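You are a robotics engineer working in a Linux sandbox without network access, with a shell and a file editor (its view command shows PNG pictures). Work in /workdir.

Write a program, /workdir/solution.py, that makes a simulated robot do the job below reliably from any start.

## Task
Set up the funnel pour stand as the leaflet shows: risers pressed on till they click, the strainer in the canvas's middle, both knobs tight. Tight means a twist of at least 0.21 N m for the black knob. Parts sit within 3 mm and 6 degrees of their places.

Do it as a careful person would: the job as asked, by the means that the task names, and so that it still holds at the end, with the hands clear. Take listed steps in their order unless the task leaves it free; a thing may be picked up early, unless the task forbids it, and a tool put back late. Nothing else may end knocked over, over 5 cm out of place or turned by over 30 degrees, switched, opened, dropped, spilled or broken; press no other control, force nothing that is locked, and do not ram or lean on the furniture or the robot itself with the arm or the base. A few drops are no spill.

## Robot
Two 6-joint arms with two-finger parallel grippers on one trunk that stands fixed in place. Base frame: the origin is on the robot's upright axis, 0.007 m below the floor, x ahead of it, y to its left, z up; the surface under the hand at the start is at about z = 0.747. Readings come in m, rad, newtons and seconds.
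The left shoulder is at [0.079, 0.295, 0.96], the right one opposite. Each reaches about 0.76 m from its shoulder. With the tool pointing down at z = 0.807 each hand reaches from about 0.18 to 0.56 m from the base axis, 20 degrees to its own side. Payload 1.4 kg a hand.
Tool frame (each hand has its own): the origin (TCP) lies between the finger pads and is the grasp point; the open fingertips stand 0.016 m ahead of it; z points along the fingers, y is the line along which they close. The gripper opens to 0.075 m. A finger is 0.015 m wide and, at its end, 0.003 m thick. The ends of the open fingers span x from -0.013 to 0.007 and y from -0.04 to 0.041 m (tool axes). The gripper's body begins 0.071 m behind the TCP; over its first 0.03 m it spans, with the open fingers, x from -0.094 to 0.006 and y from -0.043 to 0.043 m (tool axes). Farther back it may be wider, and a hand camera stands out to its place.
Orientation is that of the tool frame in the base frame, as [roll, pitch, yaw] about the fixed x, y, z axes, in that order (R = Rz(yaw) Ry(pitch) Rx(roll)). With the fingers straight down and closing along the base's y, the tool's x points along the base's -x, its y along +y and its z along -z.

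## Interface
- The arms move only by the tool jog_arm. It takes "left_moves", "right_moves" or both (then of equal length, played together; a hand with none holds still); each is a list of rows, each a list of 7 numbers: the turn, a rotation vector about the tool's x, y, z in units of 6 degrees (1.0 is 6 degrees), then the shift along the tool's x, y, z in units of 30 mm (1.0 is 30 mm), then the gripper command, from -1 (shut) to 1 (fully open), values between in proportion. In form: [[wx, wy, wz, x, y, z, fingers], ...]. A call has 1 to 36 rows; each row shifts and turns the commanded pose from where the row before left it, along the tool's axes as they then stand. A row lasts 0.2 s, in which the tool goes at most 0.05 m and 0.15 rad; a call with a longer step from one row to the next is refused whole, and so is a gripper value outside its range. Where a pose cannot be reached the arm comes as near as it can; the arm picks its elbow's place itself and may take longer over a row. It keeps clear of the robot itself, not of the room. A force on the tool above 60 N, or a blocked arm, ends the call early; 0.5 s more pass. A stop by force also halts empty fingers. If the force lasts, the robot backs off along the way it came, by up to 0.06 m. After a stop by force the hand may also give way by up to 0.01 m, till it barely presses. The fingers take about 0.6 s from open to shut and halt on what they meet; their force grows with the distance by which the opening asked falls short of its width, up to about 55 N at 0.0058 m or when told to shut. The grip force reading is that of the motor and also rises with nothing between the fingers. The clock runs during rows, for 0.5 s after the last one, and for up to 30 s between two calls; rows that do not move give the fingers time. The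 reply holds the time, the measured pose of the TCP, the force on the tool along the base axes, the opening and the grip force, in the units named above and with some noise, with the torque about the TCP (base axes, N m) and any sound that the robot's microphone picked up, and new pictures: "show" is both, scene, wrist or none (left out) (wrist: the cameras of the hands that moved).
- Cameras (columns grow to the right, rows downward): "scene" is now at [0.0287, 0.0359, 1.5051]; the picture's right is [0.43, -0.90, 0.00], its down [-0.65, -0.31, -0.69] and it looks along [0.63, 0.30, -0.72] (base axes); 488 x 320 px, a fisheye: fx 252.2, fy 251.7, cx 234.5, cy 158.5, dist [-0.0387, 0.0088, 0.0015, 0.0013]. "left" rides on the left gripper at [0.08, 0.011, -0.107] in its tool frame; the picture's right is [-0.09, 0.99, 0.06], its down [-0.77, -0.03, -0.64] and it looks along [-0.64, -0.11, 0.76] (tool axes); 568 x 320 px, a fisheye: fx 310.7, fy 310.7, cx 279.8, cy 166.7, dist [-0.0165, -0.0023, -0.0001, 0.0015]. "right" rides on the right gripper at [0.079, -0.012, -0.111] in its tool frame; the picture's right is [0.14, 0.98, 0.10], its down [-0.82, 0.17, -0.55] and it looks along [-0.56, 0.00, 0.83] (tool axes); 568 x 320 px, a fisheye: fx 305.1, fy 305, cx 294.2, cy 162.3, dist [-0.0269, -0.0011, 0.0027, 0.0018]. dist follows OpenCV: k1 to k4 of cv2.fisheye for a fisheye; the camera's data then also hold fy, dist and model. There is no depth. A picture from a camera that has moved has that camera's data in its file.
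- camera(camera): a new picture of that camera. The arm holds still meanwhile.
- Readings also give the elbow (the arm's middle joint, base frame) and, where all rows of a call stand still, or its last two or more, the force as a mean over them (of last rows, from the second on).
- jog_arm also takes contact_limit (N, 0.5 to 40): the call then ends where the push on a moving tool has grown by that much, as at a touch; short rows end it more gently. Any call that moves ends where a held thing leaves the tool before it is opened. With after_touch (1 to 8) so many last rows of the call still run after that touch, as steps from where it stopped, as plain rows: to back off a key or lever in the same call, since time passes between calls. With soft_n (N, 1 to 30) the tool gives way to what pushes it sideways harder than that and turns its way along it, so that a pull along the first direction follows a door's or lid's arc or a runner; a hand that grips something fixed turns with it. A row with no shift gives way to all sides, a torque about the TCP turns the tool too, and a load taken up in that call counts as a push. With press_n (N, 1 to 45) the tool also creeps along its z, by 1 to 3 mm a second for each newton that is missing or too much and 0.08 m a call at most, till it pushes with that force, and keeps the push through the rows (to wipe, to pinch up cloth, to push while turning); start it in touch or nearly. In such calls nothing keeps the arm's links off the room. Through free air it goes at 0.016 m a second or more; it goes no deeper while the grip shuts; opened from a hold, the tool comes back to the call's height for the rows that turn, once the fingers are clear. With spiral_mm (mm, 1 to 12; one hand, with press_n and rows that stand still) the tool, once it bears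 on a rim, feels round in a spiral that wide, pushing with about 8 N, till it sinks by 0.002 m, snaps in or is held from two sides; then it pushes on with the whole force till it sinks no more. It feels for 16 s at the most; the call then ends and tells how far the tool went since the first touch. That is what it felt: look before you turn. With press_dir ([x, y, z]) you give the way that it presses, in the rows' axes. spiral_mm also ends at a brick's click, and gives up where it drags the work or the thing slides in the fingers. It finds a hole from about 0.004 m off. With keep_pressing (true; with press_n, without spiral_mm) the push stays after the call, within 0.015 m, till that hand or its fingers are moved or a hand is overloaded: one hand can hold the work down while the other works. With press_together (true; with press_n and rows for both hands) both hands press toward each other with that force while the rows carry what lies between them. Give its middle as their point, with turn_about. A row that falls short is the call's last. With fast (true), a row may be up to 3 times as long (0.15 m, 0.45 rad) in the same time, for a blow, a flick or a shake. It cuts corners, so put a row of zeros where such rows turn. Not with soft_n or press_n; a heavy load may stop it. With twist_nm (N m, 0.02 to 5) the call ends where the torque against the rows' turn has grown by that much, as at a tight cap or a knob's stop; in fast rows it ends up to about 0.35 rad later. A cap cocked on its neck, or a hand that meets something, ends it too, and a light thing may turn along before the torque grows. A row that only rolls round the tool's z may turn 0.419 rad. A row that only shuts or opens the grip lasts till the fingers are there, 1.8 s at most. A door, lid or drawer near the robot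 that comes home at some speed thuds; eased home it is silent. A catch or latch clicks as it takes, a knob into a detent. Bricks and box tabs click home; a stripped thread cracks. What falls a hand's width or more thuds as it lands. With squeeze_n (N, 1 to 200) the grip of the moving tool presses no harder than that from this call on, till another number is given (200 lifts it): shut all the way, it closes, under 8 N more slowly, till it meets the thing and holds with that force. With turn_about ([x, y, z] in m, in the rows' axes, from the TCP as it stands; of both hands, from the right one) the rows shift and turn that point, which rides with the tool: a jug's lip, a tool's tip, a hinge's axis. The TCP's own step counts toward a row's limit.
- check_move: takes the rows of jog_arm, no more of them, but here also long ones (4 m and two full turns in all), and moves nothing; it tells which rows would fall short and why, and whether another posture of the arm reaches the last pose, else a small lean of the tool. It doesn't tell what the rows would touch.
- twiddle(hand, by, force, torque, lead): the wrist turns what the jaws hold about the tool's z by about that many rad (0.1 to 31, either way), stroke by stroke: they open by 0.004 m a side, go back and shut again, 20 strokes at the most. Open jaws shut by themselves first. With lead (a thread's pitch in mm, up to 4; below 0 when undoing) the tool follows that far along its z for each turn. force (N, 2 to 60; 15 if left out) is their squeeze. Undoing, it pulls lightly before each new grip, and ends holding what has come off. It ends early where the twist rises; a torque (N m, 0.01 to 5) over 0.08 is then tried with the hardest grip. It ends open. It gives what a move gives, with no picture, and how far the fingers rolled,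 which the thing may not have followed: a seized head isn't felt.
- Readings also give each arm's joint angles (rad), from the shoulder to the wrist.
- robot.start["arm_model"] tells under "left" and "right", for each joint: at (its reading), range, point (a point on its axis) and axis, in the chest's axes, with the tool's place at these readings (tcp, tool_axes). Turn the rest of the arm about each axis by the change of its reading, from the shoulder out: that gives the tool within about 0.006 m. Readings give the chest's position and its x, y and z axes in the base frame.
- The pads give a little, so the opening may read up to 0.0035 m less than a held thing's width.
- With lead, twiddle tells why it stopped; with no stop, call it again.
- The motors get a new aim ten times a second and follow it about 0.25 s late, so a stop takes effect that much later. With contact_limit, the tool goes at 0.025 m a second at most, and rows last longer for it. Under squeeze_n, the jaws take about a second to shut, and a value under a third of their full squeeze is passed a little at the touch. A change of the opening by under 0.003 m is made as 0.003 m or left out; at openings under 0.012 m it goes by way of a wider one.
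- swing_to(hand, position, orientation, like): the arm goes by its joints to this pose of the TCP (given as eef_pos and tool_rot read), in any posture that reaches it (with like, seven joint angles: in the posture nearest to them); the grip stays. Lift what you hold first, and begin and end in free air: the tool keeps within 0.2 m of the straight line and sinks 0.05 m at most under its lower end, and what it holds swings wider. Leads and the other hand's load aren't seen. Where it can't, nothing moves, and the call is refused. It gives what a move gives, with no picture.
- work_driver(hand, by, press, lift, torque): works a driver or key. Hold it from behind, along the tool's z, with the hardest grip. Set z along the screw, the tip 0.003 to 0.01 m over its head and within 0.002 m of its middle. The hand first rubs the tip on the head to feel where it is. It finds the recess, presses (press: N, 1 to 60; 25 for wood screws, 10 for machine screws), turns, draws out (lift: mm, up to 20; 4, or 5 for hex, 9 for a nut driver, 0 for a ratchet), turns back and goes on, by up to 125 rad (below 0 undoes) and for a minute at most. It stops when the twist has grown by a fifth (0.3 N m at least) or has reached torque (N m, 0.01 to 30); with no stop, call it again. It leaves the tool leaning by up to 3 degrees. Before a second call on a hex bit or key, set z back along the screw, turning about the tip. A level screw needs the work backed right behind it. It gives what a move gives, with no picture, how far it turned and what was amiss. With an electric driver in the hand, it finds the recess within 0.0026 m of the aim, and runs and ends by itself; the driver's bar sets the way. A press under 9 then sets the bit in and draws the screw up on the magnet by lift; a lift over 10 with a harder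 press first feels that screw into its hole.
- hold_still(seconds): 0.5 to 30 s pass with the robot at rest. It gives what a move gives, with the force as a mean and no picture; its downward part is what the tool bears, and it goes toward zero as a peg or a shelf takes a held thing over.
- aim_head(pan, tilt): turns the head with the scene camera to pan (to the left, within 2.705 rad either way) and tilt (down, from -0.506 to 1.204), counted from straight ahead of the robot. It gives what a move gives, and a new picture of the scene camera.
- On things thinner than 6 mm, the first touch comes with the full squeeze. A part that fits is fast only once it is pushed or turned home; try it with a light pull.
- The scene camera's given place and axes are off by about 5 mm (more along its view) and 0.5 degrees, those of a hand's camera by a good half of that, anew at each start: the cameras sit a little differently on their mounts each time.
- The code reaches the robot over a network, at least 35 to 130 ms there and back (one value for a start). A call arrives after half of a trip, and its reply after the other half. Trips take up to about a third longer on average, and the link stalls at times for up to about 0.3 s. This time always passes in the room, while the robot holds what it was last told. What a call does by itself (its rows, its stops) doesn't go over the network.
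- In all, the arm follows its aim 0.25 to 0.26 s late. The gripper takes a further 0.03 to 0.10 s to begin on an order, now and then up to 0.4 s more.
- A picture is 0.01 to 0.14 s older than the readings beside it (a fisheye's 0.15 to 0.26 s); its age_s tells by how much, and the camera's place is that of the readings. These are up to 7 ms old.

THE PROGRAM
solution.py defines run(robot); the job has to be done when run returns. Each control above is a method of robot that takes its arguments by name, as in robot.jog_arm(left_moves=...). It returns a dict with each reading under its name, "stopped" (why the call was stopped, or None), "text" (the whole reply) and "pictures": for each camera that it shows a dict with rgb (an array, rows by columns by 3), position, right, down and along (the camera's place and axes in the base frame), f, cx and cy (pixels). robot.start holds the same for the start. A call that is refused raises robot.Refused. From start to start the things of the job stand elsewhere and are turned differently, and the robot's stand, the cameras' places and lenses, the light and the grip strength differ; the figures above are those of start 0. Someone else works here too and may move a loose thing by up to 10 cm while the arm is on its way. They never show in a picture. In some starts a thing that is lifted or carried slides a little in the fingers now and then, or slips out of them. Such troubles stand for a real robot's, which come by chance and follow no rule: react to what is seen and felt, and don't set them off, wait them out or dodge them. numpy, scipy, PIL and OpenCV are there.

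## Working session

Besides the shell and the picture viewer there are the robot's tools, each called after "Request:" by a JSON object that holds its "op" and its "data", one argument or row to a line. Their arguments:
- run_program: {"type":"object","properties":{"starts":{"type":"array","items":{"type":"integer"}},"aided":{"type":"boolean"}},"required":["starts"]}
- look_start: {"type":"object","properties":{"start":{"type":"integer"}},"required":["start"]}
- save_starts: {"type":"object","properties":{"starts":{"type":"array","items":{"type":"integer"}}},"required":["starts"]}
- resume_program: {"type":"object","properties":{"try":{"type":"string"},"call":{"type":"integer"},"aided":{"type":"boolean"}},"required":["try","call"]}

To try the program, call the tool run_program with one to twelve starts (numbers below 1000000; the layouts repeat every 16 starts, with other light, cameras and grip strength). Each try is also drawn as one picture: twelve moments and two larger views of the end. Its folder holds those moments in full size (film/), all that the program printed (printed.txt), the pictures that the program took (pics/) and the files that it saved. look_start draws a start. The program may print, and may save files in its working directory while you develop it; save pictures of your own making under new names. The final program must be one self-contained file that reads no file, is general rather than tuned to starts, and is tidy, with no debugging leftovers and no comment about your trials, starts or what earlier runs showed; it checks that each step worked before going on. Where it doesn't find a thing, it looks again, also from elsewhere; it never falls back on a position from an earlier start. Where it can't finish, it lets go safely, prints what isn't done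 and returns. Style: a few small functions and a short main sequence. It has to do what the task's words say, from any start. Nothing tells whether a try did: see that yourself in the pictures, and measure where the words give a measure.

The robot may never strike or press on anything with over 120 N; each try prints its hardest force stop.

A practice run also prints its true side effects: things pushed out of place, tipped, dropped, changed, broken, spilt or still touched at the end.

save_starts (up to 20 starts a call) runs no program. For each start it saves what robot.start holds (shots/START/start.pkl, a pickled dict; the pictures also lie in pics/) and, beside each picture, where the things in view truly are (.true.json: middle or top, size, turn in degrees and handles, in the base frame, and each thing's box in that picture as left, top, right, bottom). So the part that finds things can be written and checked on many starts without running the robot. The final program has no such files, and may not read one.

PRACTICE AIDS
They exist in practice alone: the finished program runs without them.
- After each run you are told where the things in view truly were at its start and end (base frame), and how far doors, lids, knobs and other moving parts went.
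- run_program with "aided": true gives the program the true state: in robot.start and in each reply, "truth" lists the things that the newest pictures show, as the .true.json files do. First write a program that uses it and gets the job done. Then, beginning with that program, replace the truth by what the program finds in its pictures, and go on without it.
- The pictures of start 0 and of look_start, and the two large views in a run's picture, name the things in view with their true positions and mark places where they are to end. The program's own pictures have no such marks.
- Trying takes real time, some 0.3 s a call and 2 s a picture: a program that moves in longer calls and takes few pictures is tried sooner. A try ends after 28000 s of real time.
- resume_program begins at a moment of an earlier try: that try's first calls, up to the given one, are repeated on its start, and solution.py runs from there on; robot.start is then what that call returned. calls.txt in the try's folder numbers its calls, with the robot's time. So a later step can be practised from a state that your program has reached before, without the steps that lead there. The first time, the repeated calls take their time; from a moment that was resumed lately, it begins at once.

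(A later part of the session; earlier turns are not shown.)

```bash
cd /workdir && cat src/h_steps.py src/i_main.py
```

```text
# ---------------------------------------------------------------- the leaflet's steps

TAPS = MM * np.vstack([np.zeros((2, 3)), ring(1.7, 0, sides=6)[[0, 3, 5, 2, 4, 1]], ring(3.2, 0, sides=8)[np.arange(8) * 3 % 8]])
CANVAS_SEAT, STUD_TIP, PITCH = 38.5 * MM, 6 * MM, 1.25 * MM
NOTCH, TIGHT = np.pi / 16, 0.29  # a knob is turned notch by notch (rad) till its twist has grown by so much (N m)


def feel_in(arm, seat, rim, taps=TAPS):
    """Lowers the held part onto its seat; as long as it stays up on the rim, lifts it and tries again close by.

    It passes the rim on the shoulder's own arc, which it keeps to however that joint jerks."""
    for count, offset in enumerate(taps):
        mouth, arc = shift(offset) @ over(arm, seat, rim), arm.levers(arm.q, apply(arm.hold, arm.held.kind.foot))[1, :3]
        arm.settle(shift(7 * MM * arc / arc[2]) @ mouth, NEAR * [1, 1, 1.3, 1.5, 1.5, 1])
        if arm.touch(mouth, 2 * MM, arc / arc[2]) < -2 * MM and (tap(arm, seat, offset) > 0.25 * rim or arm.held.kind is FUNNEL):
            sight(arm)
        log("tapped", np.multiply(offset, 1000), off_seat(arm, seat) * 1000, rel(arm.held))
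        height = off_seat(arm, seat)[2]
        if -TOO_LOW < height < min(0.6 * rim, 0.01 + 0.004 * count) or arm.bench.clicked:
            return
        arm.move(shift((0.008 + max(rim - height, 0)) * Z) @ arm.tool)
        sight(arm)
    raise Trouble("the %s doesn't go in" % arm.held.name)


def take_by_nub(arm, pose):
    """Moves the fingers up a riser that stands on its peg, till their tips bear on its shoulder."""
    arm.grip(0.044)
    arm.hold = shift(np.array([3, 0, 16]) * MM - apply(arm.hold, 0.03 * Z)) @ arm.hold
    tool = pose @ inv(arm.hold)
    arm.settle(shift(0.01 * Z) @ tool, NEAR * [1.5, 1.5, 1.3, 1, 1, 3])
    arm.grip(0.022)
    height = arm.touch(tool, 0.01)
    arm.grip(0)
    log("nub", height * 1000, arm.width, rel(arm.held))


def press_riser(arm, seat):
    """Sets the riser on its peg and pushes ever harder till it clicks. For more than the pads would bear, it is taken by its nub."""
    bench = arm.bench
    try:
        line_up(arm, seat, 0.018)
        feel_in(arm, seat, 0.0097)
    except Trouble:
        if not bench.clicked:
            raise
    pose = bench.use(arm).held.pose
    for attempt, forces in enumerate([(6, 12, 20, 28), (14, 28, 34, 40, 45, 50), (28, 40, 45, 50, 54)]):
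        if attempt:
            take_by_nub(arm, pose)
        base = arm.q
        for force in *forces, 0:
            with suppress(Trouble):  # a hard push may be reported as a blocked arm
                arm.push(base, force * (not bench.clicked))
            log("push", force, off_seat(arm, seat) * 1000, arm.reply[arm.name + "_wrist_force"], arm.width)
            if bench.clicked:
                return


def lay_canvas(arm, seat):
    """The hand can't lie flat so low. It hooks the far side behind the risers' nubs, sinks with a loose grip and draws the fingers off."""
    def tilted(tilt, pull=0.0):
        return nearest(shift(CANVAS_SEAT * Z) @ CANVAS.turns, seat) @ shift((0.055 - pull) * X) @ spin(Y, tilt) @ shift(-0.052 * X)

    def ease(goal, pace):
        if arm.width > 0.008:
            with suppress(Trouble):  # the canvas is meant to leave the fingers
                arm.move(goal, pace)
            log("hooked", rel(arm.held), arm.width, gap(arm.tool, goal)[:3] * 1000, gap(P, STATE.get('P', UPRIGHT))[:2] * 1000)

    dip, last = angle(seat[:3, 2], Z), 8 * DEG
    line_up(arm, tilted(dip), 0.016)
    arm.settle(over(arm, tilted(dip)), 1.5 * NEAR)
    log("down", rel(arm.held))
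    arm.grip(0, 3)
    start, (hooked, free) = arm.tool, (over(arm, tilted(last, pull) @ prised(dip - last), -0.003) for pull in (0.01, 0.045))
    P = STATE.get('P', UPRIGHT)
    for part in 0.33, 0.67, 1:
        ease(nudged(start, part * gap(start, hooked)), 0.005)
    for _ in range(4):
        if arm.tool[2, 3] > hooked[2, 3] + 6 * MM:
            ease(shift(gap(hooked, arm.tool)[:3] * [0.7, 0.7, 0]) @ hooked, 0.005)
    for _ in range(2):
        ease(free, 0.01)
    if arm.width > 0.008:
        arm.grip(0, CANVAS.squeeze)
        raise Trouble("the canvas doesn't leave the fingers")
    arm.hold = inv(arm.tool) @ arm.bench.pan.pose @ tilted(0, 0.003)


def stand_strainer(arm, seat):
    line_up(arm, seat, 0.009)
    for attempt in range(6):
        arm.settle(over(arm, seat, 4 * MM))
        arm.settle(over(arm, seat, 0.5 * MM), NEAR * [1, 1, 0.5, 1, 1, 2])
        sight(arm)
        log("set", off_seat(arm, seat) * 1000, rel(arm.held))
        if norm(off_seat(arm, seat)[:3] * [1, 1, 0.5]) < (1.1 + 0.2 * attempt) * MM:
            return


def stand_post(arm, seat):
    """The post goes in leaning, one corner first; drawn into the socket's corner, it is set upright."""
    def foot(lean, slide, height):
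        tipped = shift((0.01 + slide) * corner) @ turn(lean * DEG * unit(np.cross(Z, corner))) @ shift(-0.01 * corner)
        return over(arm, seat @ tipped, height)

    for reach, corner in zip((3, 4.5, 6, 6), sorted(box(1, 1, 0)[::2], key=lambda corner: -arm.hold[2, :3] @ corner)):
        line_up(arm, seat, 0.036)
        arm.settle(foot(8, -reach * MM, 0.034), NEAR * 1.6)
        height = arm.touch(foot(8, -reach * MM, 0), -0.015)
        log("corner", corner, height * 1000, rel(arm.held))
        for lean, slide, sink in (8, 0, 2), (8, reach, 3), (4, reach, 4), (0, reach - 1, 6), (0, 0, 9):
            arm.move(foot(lean, slide * MM, height - sink * MM), 0.004)
        if tap(arm, seat) < 0.012:
            return
        arm.move(over(arm, seat, 0.045))
    raise Trouble("the post doesn't go in")


def lay_bridge(arm, seat):
    """The end by the hand goes on first. Held loosely, the other end is swung to and fro till it drops on its stud."""
    def swung(rise, swing=0, along=0):
        ends = spin(Z, swing / (2 * SPAN)) @ spin(Y, -rise / (2 * SPAN))
        return seat @ shift(BRIDGE.foot + along * MM * X) @ ends @ shift(-BRIDGE.foot)

    for height in 3 * MM, -MM, MM, -MM:
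        line_up(arm, swung(20), 0.024)
        feel_in(arm, swung(20), 0.016)
        sight(arm)
        for alongs, swing in ((0,), 6), ((2, -2), 9):
            arm.settle(over(arm, swung(12), 3 * MM), NEAR * [1, 1, 1, 0.6, 0.6, 0.4])
            arm.grip(0, 2)
            for along, aside in [*itertools.product(alongs, (0, swing, -swing)), (0, 0)]:
                arm.move(over(arm, swung(0, aside, along), height - abs(along) * MM), 0.003)
            arm.grip(0)
            seen = sight(arm)
            ends = apply(inv(arm.bench.pan.pose @ seat) @ arm.held.pose, np.outer([1, -1], BRIDGE.foot))
            log("swung", ends.ravel() * 1000, rel(arm.held))
            if seen and abs(ends[:, 2]).max() < 0.009:
                return
        arm.move(shift(0.03 * Z) @ arm.tool, 0.005)
    raise Trouble("the bridge doesn't go on")


def takes_bridge_along(arm, seat):
    """Tries the held knob with a light pull: on its thread it lifts the bridge's end."""
    bench, low, (bridge,) = arm.bench, arm.tool, arm.bench.named("bridge")
    view = arm.look()
    view.others = bench.cover(bridge)
    before = track(view, BRIDGE.shape, bridge.pose, [0.005, 0.005, 0.001, 0.008, 0.008, 0.03], 10)[0]
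    arm.settle(shift(0.012 * Z) @ low, NEAR * [3, 3, 1.3, 2, 2, 3])
    view = arm.look()
    view.others, rise = bench.cover(bridge), arm.tool[2, 3] - low[2, 3]
    way = bench.pan.pose[:3, 0] * np.sign(seat[0, 3])
    lifted = nudged(before, rise * np.r_[Z / 2, np.cross(way, Z) / (2 * SPAN * MM)])
    stayed, came = (fit([view], BRIDGE.shape, pose, [0.5 * MM] * 3 + [0.003] * 3, widths=(2.5, 1.3))[1] for pose in (before, lifted))
    log("pull", rise * 1000, stayed, came, rel(arm.held), rel(bridge))
    return came > stayed or rise < 5 * MM


def stroke_arc(arm, knob, seat):
    """The knob's poses, notch by notch, along the longest stroke that the arm has room for."""
    circle = seat @ spin(Z, -NOTCH * np.arange(48))
    cost = arm.effort(over(arm, circle), 0.055, knob) + strain(arm.joints(over(arm, circle, 0.03)))
    return circle[min((slice(first, first + count + 1) for first in range(0, 32, 2) for count in (4, 8, 12)),
                      key=lambda part: cost[part].max() - 4 * np.log(part.stop - part.start))]


def wind(arm, arc, enough=np.inf):
    """Turns a threaded knob down stroke by stroke, for so many turns or till it is tight; toward the thread's end it feels the twist at each notch.

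    The knob is tight when the twist has ended a stroke, and is there again at once in a new grip."""
    knob, higher, twists, stiff = arm.held, 1.5 * MM, arm.held.twists, False
    for _ in range(300 // (len(arc) - 1)):
        level = higher + max(STUD_TIP - MM - PITCH * knob.wound, 0)
        with suppress(Trouble):
            arm.grip(0.055)
            back = arc[norm(arc - inv(arm.bench.pan.pose) @ knob.pose, axis=(1, 2)).argmin()::-1]
            arm.follow(arm.joints(over(arm, back, level + MM)))
            arm.relax()
            arm.settle(over(arm, arc[0], level), NEAR * [2, 2, 1.2, 2, 2, 3])
            arm.grip(0, KNOB.squeeze)
            if not 0.025 < arm.width < 0.0335:  # the fingers have slid off its top, or have the bridge
                higher = np.clip(higher + 2 * MM * np.sign(arm.width - 0.03), -6 * MM, 8 * MM)
                log("  regrip", arm.width, rel(arm.held))
                continue
            notches, retry = 4 if knob.wound < 3.5 else 1, stiff
            for count, path in enumerate(arm.joints(over(arm, arc[1:], level)).reshape(-1, notches, 6)):
                twists.append(arm.follow(path, 0.012)[arm.name + "_moment"][2])
                knob.wound += notches * NOTCH / (2 * np.pi)
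                stiff = twists[-1] > np.median(twists) + TIGHT
                if stiff:
                    break
            log("  stroke", count, twists[-4:], arm.width, rel(arm.held))
            if stiff and retry and count < 2 or knob.wound > enough:
                log("tight" if stiff else "started", knob.wound, np.median(twists), twists[-6:], rel(arm.held))
                return
    let_go(arm)
    raise Failure("a knob doesn't get tight")


def screw_knob(arm, seat):
    """Starts the knob on its thread. The first one is left loose, so that the frame still gives; the second is tightened."""
    bench, arc = arm.bench, stroke_arc(arm, arm.held, seat)
    log("arc", len(arc))
    for count, offset in enumerate(TAPS[1:]):
        if count % 3 == 0:
            line_up(arm, arc[0], STUD_TIP + 0.008)
        bench.use(arm).settle(shift(offset) @ over(arm, arc[0], STUD_TIP + 5 * MM))
        height = tap(arm, arc[0], offset)
        arm.follow(arm.joints(shift(offset) @ over(arm, arc[1:], height - MM)))
        if takes_bridge_along(arm, seat):
            with suppress(Trouble):
                arm.settle(over(arm, arc[-1], STUD_TIP - MM), 2 * NEAR)
            wind(arm, arc, np.inf if bench.loose_knob else 0.7)
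            bench.loose_knob = bench.loose_knob or (arm, arm.held, arm.hold, seat, bench.pan.pose[2, 3])
            return
    raise Trouble("the knob doesn't catch its thread")


def tighten_first_knob(bench):
    """Goes back to the knob that was left loose, with the hand and the hold that started it."""
    arm, knob, hold, seat, level = bench.loose_knob
    bench.move(bench.pan, shift((level - bench.pan.pose[2, 3]) * Z) @ bench.pan.pose)
    arm.hold, arm.opening = hold, 0.055
    arc = stroke_arc(arm, knob, seat)
    bench.use(arm).travel(arm.joints(over(arm, arc[0], 0.035)))
    for reach, height in (40, 0.02), (12, STUD_TIP):
        view, place = arm.look(), bench.pan.pose @ shift((STUD_TIP - 2 * MM) * Z) @ seat
        view.others = []
        pose, score = track(view, KNOB.shape, place, [0.01, 0.01, 0.0005, 0.01, 0.01, 0.2], reach)
        log("return", score, gap(place, pose) * 1000, rel(knob))
        if score < FOUND:
            raise Trouble("the knob isn't where it was left")
        bench.move(bench.pan, shift(gap(place, pose)[:3]) @ bench.pan.pose)
        arm.settle(over(arm, arc[0], height), 2 * NEAR)
    knob.pose, arm.held = arm.tool @ hold, knob
    wind(arm, arc)
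    bench.loose_knob = None
    let_go(arm)
    knob.pose = bench.pan.pose @ seat


def hang_funnel(arm, seat):
    line_up(arm, seat, 0.044)
    feel_in(arm, seat, 0.0285, 2.5 * TAPS)


# Each step: the part, its seats in the pan's frame (mm; the orange stripe is at -y) and how it goes on.
STEPS = [("riser", box(PEG, PEG, (PAN_FLOOR, PAN_FLOOR))[::2], press_riser),
         ("canvas", [(0, 0, 38.5)], lay_canvas),
         ("strainer", [(0, 0, 55.5)], stand_strainer),
         ("post", [(SPAN, 0, PAN_FLOOR), (-SPAN, 0, PAN_FLOOR)], stand_post),
         ("bridge", [(0, 0, 134.5)], lay_bridge),
         ("knob", [(SPAN, 0, 144.5), (-SPAN, 0, 144.5)], screw_knob),
         ("purple funnel", [(-56, 0, 116)], hang_funnel),
         ("white funnel", [(0, 0, 116)], hang_funnel),
         ("teal funnel", [(56, 0, 116)], hang_funnel)]


# ---------------------------------------------------------------- the job

def bring(bench, thing, seat):
    """Gets a thing into a hand that can take it to its seat. Returns that arm and the seat, turned to suit it."""
    for passes in range(7):
        if not bench.holder:
            if not (thing.perched or locate(bench, thing, sure=FOUND if passes else SURE)):
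                raise Trouble("the %s isn't to be found" % thing.name)
            thing.badly_held = awkwardness(bench, thing) > 20
            if thing.centre[0] > 0.45 and awkwardness(bench, thing) > 45 and not len(pinches(bench, thing)):
                rake(bench, thing)
                continue
            arm, grip, grasp, _, _ = plan(bench, thing, bench.pan.pose @ seat)
            pick(arm, thing, grip, grasp)
        bench.holder.look()
        arm, _, _, pose, last = plan(bench, thing, bench.pan.pose @ seat)
        if last:
            snap(bench, "holding " + thing.name)
            return arm, inv(bench.pan.pose) @ pose
        set_down(arm, pose)
    raise Trouble("no good hold on the %s" % thing.name)


def recover(bench, put_back):
    """After a setback: gets the hands clear and finds the stand anew."""
    for arm in bench.arms:
        if not arm.away:
            arm.relax()
            if arm.held and (arm.opening or arm.width < 0.008):
                arm.held.pose, arm.held = arm.tool @ arm.hold, None
            if not (arm.held or arm.opening):
                arm.grip(arm.width + 0.014)
            arm.move(shift(0.03 * Z) @ arm.tool if arm.held else arm.tool @ shift(-BACK * Z))
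    if bench.holder and put_back:
        set_down(bench.holder, bench.holder.held.origin)
    survey_stand(bench)


def install(bench, name, seat, fasten):
    """Puts a part of that name on a seat, and starts over after each setback."""
    thing = bench.holder and bench.holder.held
    for bench.setbacks in range(8):
        try:
            if bench.setbacks and not thing.perched:
                recover(bench, bench.setbacks % 2 == 0 and thing.kind is not CANVAS)
            if not (bench.holder or thing and thing.perched):
                thing = min((t for t in bench.named(name) if not t.placed), key=lambda t: awkwardness(bench, t))
            arm, turned = bring(bench, thing, seat)
            bench.clicked = False
            fasten(arm, turned)
            let_go(arm)
            if thing.kind is KNOB or thing.kind is RISER and bench.clicked or is_seated(bench, thing, seat):
                if thing.kind is RISER and not bench.clicked:
                    bench.doubts.append("a riser stands on its peg, but didn't click")
                thing.pose, thing.placed = nearest(bench.pan.pose @ seat @ thing.kind.turns, thing.pose), True
                log("DONE", name, rel(thing))
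                snap(bench, name)
                return
        except (Trouble, bench.robot.Refused) as trouble:
            log("SETBACK", name, trouble)
    raise Trouble("the %s isn't in its place" % name)


def finish_knobs(bench):
    for bench.setbacks in range(5):
        with suppress(Trouble, bench.robot.Refused):
            if bench.setbacks:
                log("SETBACK", "first knob")
                recover(bench, False)
            if bench.loose_knob:
                tighten_first_knob(bench)
            return
    raise Trouble("a knob isn't tight")


def run(robot):
    bench = unsnap(robot) if robot.start["clock"] > 5 else Bench(robot)
    STATE["bench"] = bench
    try:
        if not bench.pan.placed:
            take_stock(bench)
            snap(bench, "calibrated")
        for name, places, fasten in STEPS:
            for place in sorted(np.multiply(places, MM), key=lambda place: -apply(bench.pan.pose, place)[0]):
                if not any(t.placed and norm(apply(bench.pan.pose, place) - t.pose[:3, 3]) < 0.01 for t in bench.named(name)):
                    install(bench, name, shift(place), fasten)
            finish_knobs(bench)
        print("Not finished: %s." % "; ".join(bench.doubts) if bench.doubts else "The stand is set up.")
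    except (Failure, robot.Refused) as failure:
        print("Not finished: %s. Not in place: %s." % (failure, ", ".join(t.name for t in bench.things if t.kind.grips is not None and not t.placed)))
        with suppress(Failure, robot.Refused):
            recover(bench, True)
    with suppress(Failure, robot.Refused):
        bench.use(None)
```

```bash
cd /workdir && cat src/d_arm.py src/f_plan.py
```

```text
# ---------------------------------------------------------------- the arms

OPEN = 0.075
FRICTION = np.array([6.5, 6, 7, 9, 11, 11]) / 1000  # rad by which a joint's command leads before it moves
LOAD_FRICTION, DROOP = np.array([(0, 46, 32, 60, 60, 0), (0, 10, 27, 0, 0, 0)]) / 1000  # the same, per metre of gravity's lever
PLAY = np.array([3.5, 2.1, 0.6, 1.4, 2.5, 1.5]) / 1000  # rad by which a motor leads its link
STIFFNESS = np.array([80, 80, 80, 10, 10, 10])  # N m per rad of lead
FINENESS = np.array([10, 10, 10, 1, 1, 1])  # of the tool's readings, against those of the joints
NEAR = np.array([0.8 * MM, 0.8 * MM, 2.2 * MM, 0.025, 0.025, 0.012])  # how far off the tool counts as there
BERTH, HEADROOM = 0.035, 0.1  # where it can, the hand keeps so far from what tips easily, and so high over the table
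LONGEST_LEAD = 0.228  # by which the commanded pose may lie off the tool
# The hand is lifted by the shoulder, by the elbow, or by both while it swings off to its own side.
RAISES = np.array([(0, -0.1, 0, 0.1, 0, 0), (0, 0, -0.12, 0.12, 0, 0), (-0.09, -0.04, -0.03, 0.07, 0, 0)])
OUTLOOKS = np.array([spin(Z, yaw * DEG) @ spin(X, lean * DEG) @ spin(Y, tilt * DEG) @ DOWN
                     for yaw in range(0, 360, 15) for tilt in range(-30, 46, 15) for lean in range(-60, 61, 20)])


class Failure(Exception):
    """The job can't be finished."""


class Trouble(Failure):
    """A step didn't work; the part's job starts over from a fresh look."""


class Arm:
    """One arm. Joint angles q are as its motors read them; tool poses are where the tool truly is."""

    def __init__(self, robot, name, bench):
        self.robot, self.name, self.bench = robot, name, bench
        self.side = 1 if name == "right" else -1
        self.error, self.q, self.held, self.hold = np.zeros(9), np.zeros(6), None, None
        self.note(robot.start)
        self.aim, self.opening, self.view = self.motors, OPEN, View(robot.start["pictures"][name])
        self.parked = joint_angles(self.side, shift(0.16, -0.54 * self.side, 1.0) @ spin(Z, -1.1 * self.side) @ DOWN)
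        self.mount = self.given_mount = inv(self.reading) @ self.view.pose

    def note(self, reply):
        self.reply, self.width = reply, reply[self.name + "_gripper_width"]
        self.bench.clicked |= "snap" in reply["text"]
        roll, pitch, yaw = reply[self.name + "_tool_rot"]
        self.reading = shift(reply[self.name + "_eef_pos"]) @ spin(Z, yaw) @ spin(Y, pitch) @ spin(X, roll)
        coarse = np.delete(reply[self.name + "_joint angles"], 2)
        slope = self.levers(coarse, (0, 0, 0)) * FINENESS
        self.motors = coarse + np.linalg.solve(slope @ slope.T + np.eye(6), slope @ (gap(links(self.side, coarse)[2], self.reading) * FINENESS))
        self.q = self.q.clip(self.motors - PLAY, self.motors + PLAY)
        if self.held:
            self.held.pose = self.tool @ self.hold

    def frames(self, q):
        return [shift(self.error[6:]) @ link for link in links(self.side, q + self.error[:6])]

    def joints(self, tool):
        return joint_angles(self.side, shift(-self.error[6:]) @ tool) - self.error[:6]

    @property
    def tool(self):
        return self.frames(self.q)[2]

    @property
    def body(self):
        return hand_blockers(self.tool, self.width) + list(zip(LINKS, self.frames(self.q)))

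    @property
    def other(self):
        return self.bench.arms[self.side > 0]

    @property
    def away(self):
        return abs(self.q - self.parked).max() < 0.2

    def levers(self, q, point=(-0.044, 0, -0.12)):
        """How a point in the tool's frame (by default the hand's middle) shifts and turns with each joint."""
        *moved, still = links(self.side, q + 1e-5 * np.eye(7, 6))[2] @ shift(point)
        return np.array([gap(still, pose) for pose in moved]) / 1e-5

    def drag(self, q):
        """The leads that the joints need against friction and against gravity."""
        lever = self.levers(q)[:, 2]
        load = self.held.kind.weight * self.levers(q, apply(self.hold, self.held.kind.shape.centre))[:, 2] if self.held else 0
        return FRICTION + LOAD_FRICTION * abs(lever), DROOP * lever + load / STIFFNESS

    def balls(self, q, opening, load=np.zeros((0, 4))):
        """The centres and radii of the balls that fill the arm at joint angles q."""
        forearm, wrist, tool, upper_arm = self.frames(q)
        half = np.multiply.outer(opening, shift(Y / 2) - np.eye(4))
        groups = ((tool, HAND_BALLS), (tool + tool @ half, FINGER_BALLS), (tool - tool @ half, FINGER_BALLS * [1, -1, 1, 1]),
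                  (wrist, WRIST_BALLS), (forearm, FOREARM_BALLS), (upper_arm, UPPER_ARM_BALLS), (tool, load))
        return np.concatenate([apply(pose, balls[:, :3]) for pose, balls in groups], axis=1), np.concatenate([balls[:, 3] for _, balls in groups])

    def effort(self, tools, opening, ignore=None, headroom=-BERTH):
        """A cost for each tool pose; infinite where it is out of reach or in something's way."""
        bench, q = self.bench, self.joints(tools)
        cost = strain(q)
        fine = np.isfinite(cost)
        if fine.any():
            balls = self.balls(q[fine], np.broadcast_to(opening, cost.shape)[fine])
            tight = np.maximum(1 - clearance(balls, bench.obstacles(ignore), 0.02, bench.table) / np.minimum(2 * MM + 1.2 * balls[1], 0.02), 0)
            cost[fine] += np.where(tight.max(axis=1) < 0.96, 4 * tight.max(axis=1) ** 3 + 0.5 * (tight ** 2).sum(axis=1), np.inf)
            cost[fine] += 10 * (1 - clearance(balls, bench.wobbly(ignore), BERTH, bench.table + headroom).min(axis=1) / BERTH) ** 2
        return cost

    def jog(self, aims, openings=None, **options):
        """Sends the commanded pose through these joint angles, one row each."""
        poses, openings = links(self.side, np.array([self.aim, *aims]))[2], openings or [self.opening] * len(aims)
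        rows = [np.r_[rotvec(step) / (6 * DEG), step[:3, 3] / 0.03, 2 * opening / OPEN - 1].round(9).tolist()
                for step, opening in zip(inv(poses[:-1]) @ poses[1:], openings)]
        self.aim, self.opening = aims[-1], openings[-1]
        for first in range(0, len(rows), 36):
            self.note(self.robot.jog_arm(**{self.name + "_moves": rows[first:first + 36]}, show="none", **options))
            if self.reply["stopped"]:
                why, self.aim = self.reply["stopped"], self.motors
                self.relax()
                raise Trouble(why)
            if "out of reach" in self.reply["text"]:
                self.relax()
                break
        return self.reply

    def ramp(self, aim, opening, **options):
        """Brings the command to these joint angles, then sets the fingers."""
        aims = np.linspace(self.aim, aim, 2 + int(abs(aim - self.aim).max() / 0.03))[1:]
        self.jog([*aims, aim], [self.opening] * len(aims) + [opening], **options)

    def relax(self):
        """Puts the commanded pose where the tool is."""
        with suppress(self.robot.Refused):
            aim, turned = self.motors, Rotation.from_matrix(self.reading[:3, :3]).as_euler("xyz")
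            self.note(self.robot.swing_to(hand=self.name, position=self.reading[:3, 3].tolist(), orientation=turned.tolist(),
                                          like=np.insert(self.q, 2, 0).tolist()))
            self.aim = aim

    def follow(self, path, pace=0.035, **options):
        """Moves through joint angles, at pace metres a row, with each joint's command leading by its friction and load."""
        aims, here = [self.aim], self.q
        friction, sag = self.drag(here)
        lead = (self.aim - here - sag).clip(-friction - 0.035, friction + 0.035) / friction
        for goal in path:
            sense = np.sign(goal - here) * (abs(goal - here) > 0.0012)
            lead += sense * np.maximum(1 - sense * lead, 0) * np.where(sense * lead > 0.5, 0.4, 1)
            lead[2] *= 1 if sense[2] else 0.5
            for q in np.linspace(here, goal, 2 + int(abs(goal - here).max() / 0.05)):
                friction, sag = self.drag(q)
                aims.append(q + lead * friction + sag)
            here = goal
        aims, self.q = np.array(aims), [self.q, *path][-2]
        poses = links(self.side, aims)[2]
        steps = np.array([gap(a, b) for a, b in zip(poses, poses[1:])])
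        along = np.r_[0, np.cumsum(np.maximum(norm(steps[:, :3], axis=1) / pace, norm(steps[:, 3:], axis=1) / min(0.13, 10 * pace)) + 1e-9)]
        marks = along[-1] - np.r_[np.arange(1.0, along[-1])[::-1], 0.4, 0.1, 0, 0]
        return self.jog(np.column_stack([np.interp(marks, along, joint) for joint in aims.T]), **options)

    def move(self, tool, pace=0.02, **options):
        """Moves the tool in a straight line."""
        step = gap(self.tool, tool)
        parts = np.linspace(0, 1, 2 + int(norm(step[:3]) / 0.03 + norm(step[3:]) / 0.2))[1:]
        return self.follow([self.joints(nudged(self.tool, step * part)) for part in parts], pace, **options)

    def way_to(self, goal, shyness=0.1, target=None):
        """The cost and the stops of a way to joint angles that keeps well clear of everything; shyness is of the other arm."""
        bench, load, other = self.bench, np.zeros((0, 4)), self.other.body
        if self.held:
            points = self.held.kind.shape.points
            load = np.insert(apply(self.hold, points[::1 + len(points) // 60]), 3, 2 * MM, axis=1)
        least, best = np.inf, None
        for (up, down), rise in itertools.product(sorted(itertools.product((0, 1, 2, 3, 5, 7), repeat=2), key=sum), RAISES):
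            if 0.02 * (up + down) < least:
                vias = [(q + k * rise).clip(JOINT_LOW + 0.04, JOINT_HIGH - 0.04) for q, k in ((self.q, up), (goal, down)) if k]
                path = [self.q, *vias, goal]
                q = np.vstack([np.linspace(a, b, 2 + int(abs(b - a).max() / 0.03))[1:] for a, b in zip(path, path[1:])])
                balls = self.balls(q, max(self.width, self.opening), load)
                room, apart, berth, height = (clearance(balls, *among).min(axis=1)[:-1] for among in (
                    (bench.obstacles(self.held), 0.05), (other, 0.09), (bench.wobbly(self.held, target), 0.07), ([], HEADROOM, bench.table)))
                risk = np.exp(-np.min([room, apart, berth - BERTH / 2, height], axis=0) / 0.007)
                cost = 0.02 * (up + down) + (risk + shyness * (1 - apart / 0.09) ** 3 + 0.15 * (1 - height / HEADROOM)).sum()
                if cost < least and len(room): ROOM[0] = (up, down, rise[:2], '%.3f %d/%d apart %.3f berth %.3f' % (room.min(), room.argmin(), len(room), apart.min(), berth.min()))
                least, best = min((least, best), (cost, path[1:]), key=lambda way: way[0])
        ROOM[1] = least
        return least, best

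    def travel(self, goal, target=None):
        """Goes to joint angles, which may be close to a target thing; where the other arm bars the way, gives it a wider berth."""
        self.bench.latest = self
        for shyness in 0.1, 2, 30:
            self.follow(self.way_to(goal, shyness, target)[1])
            if ROOM[1] > 1.5: log("TIGHT", ROOM[1], ROOM[0])
            self.relax()
            if abs(self.q - goal).max() < 0.15:
                return

    def trim(self, tool, near=NEAR):
        """A small move. The big joints go in jerks, so the wrist stands in for them where it can. Tells whether the tool was there already."""
        point = apply(self.hold, self.held.kind.foot) if self.held else 0.01 * Z
        miss, slope = gap(self.tool @ shift(point), tool @ shift(point)) / near, self.levers(self.q, point) / near
        if abs(miss).max() < 1:
            return True
        for used in (0, 0, 0), (0, 1, 0), (0, 1, 1), (1, 0, 0), (1, 1, 0):
            weighted = slope * np.r_[used, 1, 1, 1][:, None] * [3, 3, 1, 1, 1, 1]
            step = np.linalg.lstsq(weighted.T, miss * [3, 3, 1, 1, 1, 1], rcond=1e-4)[0]
            if abs(miss - step @ slope).max() < 0.9 and abs(step).max() < 0.08:
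                self.follow([self.q + step], 0.02)
                break
        else:
            used = (1, 1, 1)
            self.move(tool)
        log("    trim", used, miss * near * 1000, gap(self.tool @ shift(point), tool @ shift(point))[:3] * 1000, (self.aim - self.q - self.drag(self.q)[1]) / self.drag(self.q)[0])
        return False

    def settle(self, tool, near=NEAR):
        return any(self.trim(tool, near) for _ in range(9))

    def touch(self, tool, below, up=Z):
        """Lowers the tool toward a pose, and so far below it, till it bears on something. Returns its height over the pose."""
        heights = [np.inf] * 8
        for _ in range(40):
            heights.append(self.tool[2, 3] - tool[2, 3])
            friction, sag = self.drag(self.q)
            load = (self.aim - self.q - sag - 1.7 * friction)[1]
            slow, stuck = np.subtract([heights[-4], heights[-9]], heights[-1]) < 1.5 * MM
            if heights[-1] < -below or stuck or load > (-0.002 if slow else 0.01):
                break
            self.trim(shift((heights[-1] - 4 * MM) * up) @ tool, NEAR * [1, 1, 0.5, 2, 2, 2])
        return heights[-1]

    def push(self, base, force=0.0):
        """Pushes the held part down, from joint angles base. Far out, the arm only finds the force by leaning outward too."""
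        for slant in np.arange(0, 0.5, 0.02):
            aim = base + self.levers(base, self.hold[:3, 3])[:, :3] @ (slant * self.outward(self.reading[:3, 3]) - Z) * force / STIFFNESS
            if norm(gap(self.reading, links(self.side, aim)[2])[:3]) < LONGEST_LEAD:
                break
        if force: log("  slant", slant)
        self.ramp(aim, self.opening)

    def outward(self, point):
        return unit((point - [0.06, -0.3 * self.side, 0]) * [1, 1, 0])

    def grip(self, opening, squeeze=200):
        """Sets the fingers. The joints' leads are taken off, lest the arm creep on meanwhile."""
        self.ramp(self.motors + self.drag(self.q)[1], min(opening, OPEN), squeeze_n=squeeze)

    def look(self, *hints):
        """A picture from the hand's camera; it also tells how a held part sits in the fingers. Hints are other holds to try."""
        view = View(self.robot.camera(camera=self.name)["pictures"][self.name])
        if self.held and self.held.kind is not CANVAS:
            kind, view.pose, view.blockers = self.held.kind, self.mount, hand_blockers(np.eye(4), self.width)
            hold, score = track(view, kind.detail, self.hold, kind.play, 20)
            if score < 0.5:
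                spread = 0, 0, 0.007, 0, 2.5 * kind.play[4], 0
                slid, other = best_of(track(view, kind.detail, guess, kind.play, 20, spread) for guess in (self.hold, *hints))
                hold = slid if other > score + 0.1 else hold
            log("hold", score, gap(self.hold, hold) * 1000)
            self.hold, self.held.pose = hold, self.tool @ hold
        view.pose, view.blockers = self.tool @ self.mount, hand_blockers(self.tool, self.width) + self.other.body
        return view

    def outlooks(self, point, far, slant=0.0, penalty=lambda sights: 0):
        """Joint angles from which the camera sees a point beyond the fingertips, with a cost for each, the best first."""
        sight = unit(0.03 * Z - self.mount[:3, 3])
        tools = np.concatenate([shift(point) @ OUTLOOKS @ shift(-self.mount[:3, 3] - k * far * sight) for k in (1, 1.3, 1.7)])
        q, sights = self.joints(tools), tools[:, :3, :3] @ sight
        cost = np.repeat([0, 0.8, 2], len(OUTLOOKS)) + 0.15 * abs(q - self.q).max(axis=1)
        cost += (2 + 16 * slant) * (np.arccos(-sights[:, 2]) - slant) ** 2 + penalty(sights)
        best = np.argsort(cost + strain(q))[:600]
        cost = cost[best] + self.effort(shift(-0.02 * Z) @ tools[best], OPEN, None, HEADROOM - BERTH - 0.02) / 2 + strain(q[best]) / 2
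        order = np.argsort(cost)[:np.isfinite(cost).sum()]
        return q[best][order], cost[order]


# ---------------------------------------------------------------- choosing how to hold and pass a part

BACK, LIFT = 0.04, 0.04
PASS_COST = 6.0
PINCHES = np.concatenate([spin(Z, yaw * DEG) @ grips([(0, 0, 4)], np.arange(-60, 61, 2.5), depth, (0, -15, 15))
                          for yaw in range(0, 360, 10) for depth in (11, 14)])
RAKES = np.array([spin(Z, yaw * DEG) @ spin(Y, tilt * DEG) @ DOWN @ spin(Z, roll * DEG) @ shift(-0.016 * Z)
                  for yaw in range(-16, 17, 4) for tilt in range(-70, -20, 2) for roll in range(-90, 91, 10)])
SIGHT_LINE = np.linspace((0.06, 0, -0.11), (0.016, 0, -0.022), 5)  # from the camera to a part, as the hand comes near


def handholds(arm, thing, pose, turns, grips, upright=2.0, sways=()):
    """For each grip on a thing at a pose: the lowest cost over the thing's turns, and that tool pose."""
    tools = pose @ turns[:, None] @ grips
    cost = upright * (1 + tools[..., 2, 2]) + 8 * tools[..., 2, 1] ** 2 + 40 * (1 - turns[:, None, 2, 2])
    cost[(tools[..., 2, 2] > 0.01) | (tools[..., 2, :] @ [-0.04, 0, -0.08, 1] < arm.bench.table + 0.03)] = np.inf
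    opening = np.broadcast_to(np.minimum(thing.kind.width(grips) + thing.kind.spare, OPEN), cost.shape)
    swayed = [pose @ (turns @ sway)[:, None] @ grips for sway in sways]
    for moved in tools, tools @ shift(-BACK * Z), shift(LIFT * Z) @ tools, *swayed:
        fine = np.isfinite(cost)
        cost[fine] += arm.effort(moved[fine], opening[fine], thing) * (1 if moved is tools else 0.4)
    fine = np.isfinite(cost)
    cost[fine] += 6 * (distance(arm.bench.cover(thing), apply(tools[fine], SIGHT_LINE), 0.01).min(axis=1) < 5 * MM)
    return cost.min(axis=0), tools[cost.argmin(axis=0), np.arange(len(grips))]


def blindness(kind, grips):
    """A cost for grips with which the hand's camera doesn't look down on the upright part's foot."""
    x, _, z = (apply(inv(grips), kind.foot[None])[:, 0] - [0.08, 0, -0.11]).T
    aside = np.maximum(abs(np.arctan2(-x, z) - 35 * DEG) - 15 * DEG, 0)
    flat = np.maximum(np.arccos(grips[:, 2, :3] @ [0.57, 0, -0.82]) - 42 * DEG, 0)
    return np.where(aside < 12 * DEG, 50 * aside ** 2 + 25 * flat ** 3, np.inf)


def awkwardness(bench, thing):
    if thing.pose is None:
        return np.inf
    return min(handholds(arm, thing, thing.pose, thing.kind.spins, thing.kind.grips)[0].min() for arm in bench.arms)


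def pinches(bench, thing):
    """The handiest of all fingertip grips on a thing, for when no proper grip reaches it."""
    places = apply(thing.pose, np.outer([0.012, 0.065, 0.115], Z)) if thing.kind is POST else [thing.centre]
    tips = np.concatenate([inv(thing.pose) @ shift(place) @ PINCHES for place in places])
    tips = tips[thing.kind.width(tips) < thing.kind.width(tips).min() + 0.012]
    cost = np.minimum(*(handholds(arm, thing, thing.pose, UPRIGHT[None], tips)[0] for arm in bench.arms))
    return tips[np.argsort(cost)[:min(5, (cost < 35).sum())]]


def free_spots(bench, thing):
    """Resting poses for a thing on clear parts of the table, well apart."""
    shape, spots = thing.kind.shape, np.insert(bench.top, 2, bench.table + 0.01, axis=1)
    worth = distance(bench.obstacles(thing), spots, shape.radius + 0.05) - 0.1 * abs(spots[:, 0] - 0.4) - 0.03 * abs(spots[:, 1])
    ways = [spin(Z, yaw * DEG) @ rest for rest in thing.kind.steady for yaw in range(0, 30 if rest is UPRIGHT else 360, 30)]
    poses = []
    for _ in range(12):
        spot = spots[worth.argmax()] - 0.01 * Z
        worth[norm(spots - spot, axis=1) < 0.07] = -np.inf
        poses += [shift(spot) @ way for way in ways]
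    poses = np.reshape(poses, (-1, 4, 4))
    return poses[distance(bench.obstacles(thing), apply(poses, shape.points[::5]), 0.02).min(axis=1) > 0.016]


def plan(bench, thing, goal):
    """The first leg of the easiest way to the goal: arm, grip, the tool's pose for it, the thing's next pose and whether that is the goal."""
    def both(poses, turns, **options):
        found = [handholds(arm, thing, pose, turns, grips, **options) for pose in poses for arm in bench.arms]
        return [np.reshape(x, (len(poses), 2, *x[0].shape)) for x in zip(*found)]

    kind, holder = thing.kind, bench.holder
    extra = [inv(holder.hold)] if holder else pinches(bench, thing) if thing.badly_held else []
    off_trestle = kind is BRIDGE and thing.pose[2, 3] < bench.table + 7 * MM
    grips = np.array([*(shift(3.5 * MM * off_trestle * Z) @ kind.grips), *extra])
    (take,), (grasps,) = both(thing.pose[None], kind.spins)
    take += bench.setbacks * np.random.default_rng(bench.setbacks).random(take.shape)  # a retry takes another grip
    if holder:
        take[:], take[bench.arms.index(holder), norm((grips - grips[-1]) * [1, 1, 1, 15], axis=(1, 2)) < 0.07] = np.inf, 0
    put, tools = both(goal[None], kind.spins, upright=60.0 if kind is RISER else 2.0, sways=kind.sways)
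    put += blindness(kind, grips)
    if thing.badly_held and len(kind.steady):
        put[..., len(kind.grips):] = np.inf
    spots = free_spots(bench, thing)
    if (take + put).min() > take.min() + put.min() + PASS_COST and len(spots):
        retake, (drop, drop_tools) = both(spots, kind.spins)[0], both(spots, kind.drops)
        retake[..., len(kind.grips):] = np.inf
        tools = np.concatenate([tools, drop_tools])
        for _ in range(3):
            onward = (retake + put.min(axis=0)).min(axis=(1, 2), keepdims=True)
            put = np.concatenate([put[:1], drop + onward + PASS_COST])
    spot, arm, grip = np.unravel_index((take + put).argmin(), put.shape)
    log("plan", thing.name, "take", take.min(axis=1), "put", put[0].min(axis=1), "total", (take + put).min(), "spot", spot, "arm", arm, "grip", grip,
        take[arm, grip], grasps[arm, grip][:3, 2], tools[spot, arm, grip][:3, 2], tools[spot, arm, grip][:3, 3])
    if not np.isfinite((take + put).min()):
        raise Trouble("no hand can bring the %s to its place" % thing.name)
    return bench.arms[arm], grips[grip], grasps[arm, grip], tools[spot, arm, grip] @ inv(grips[grip]), spot == 0
```

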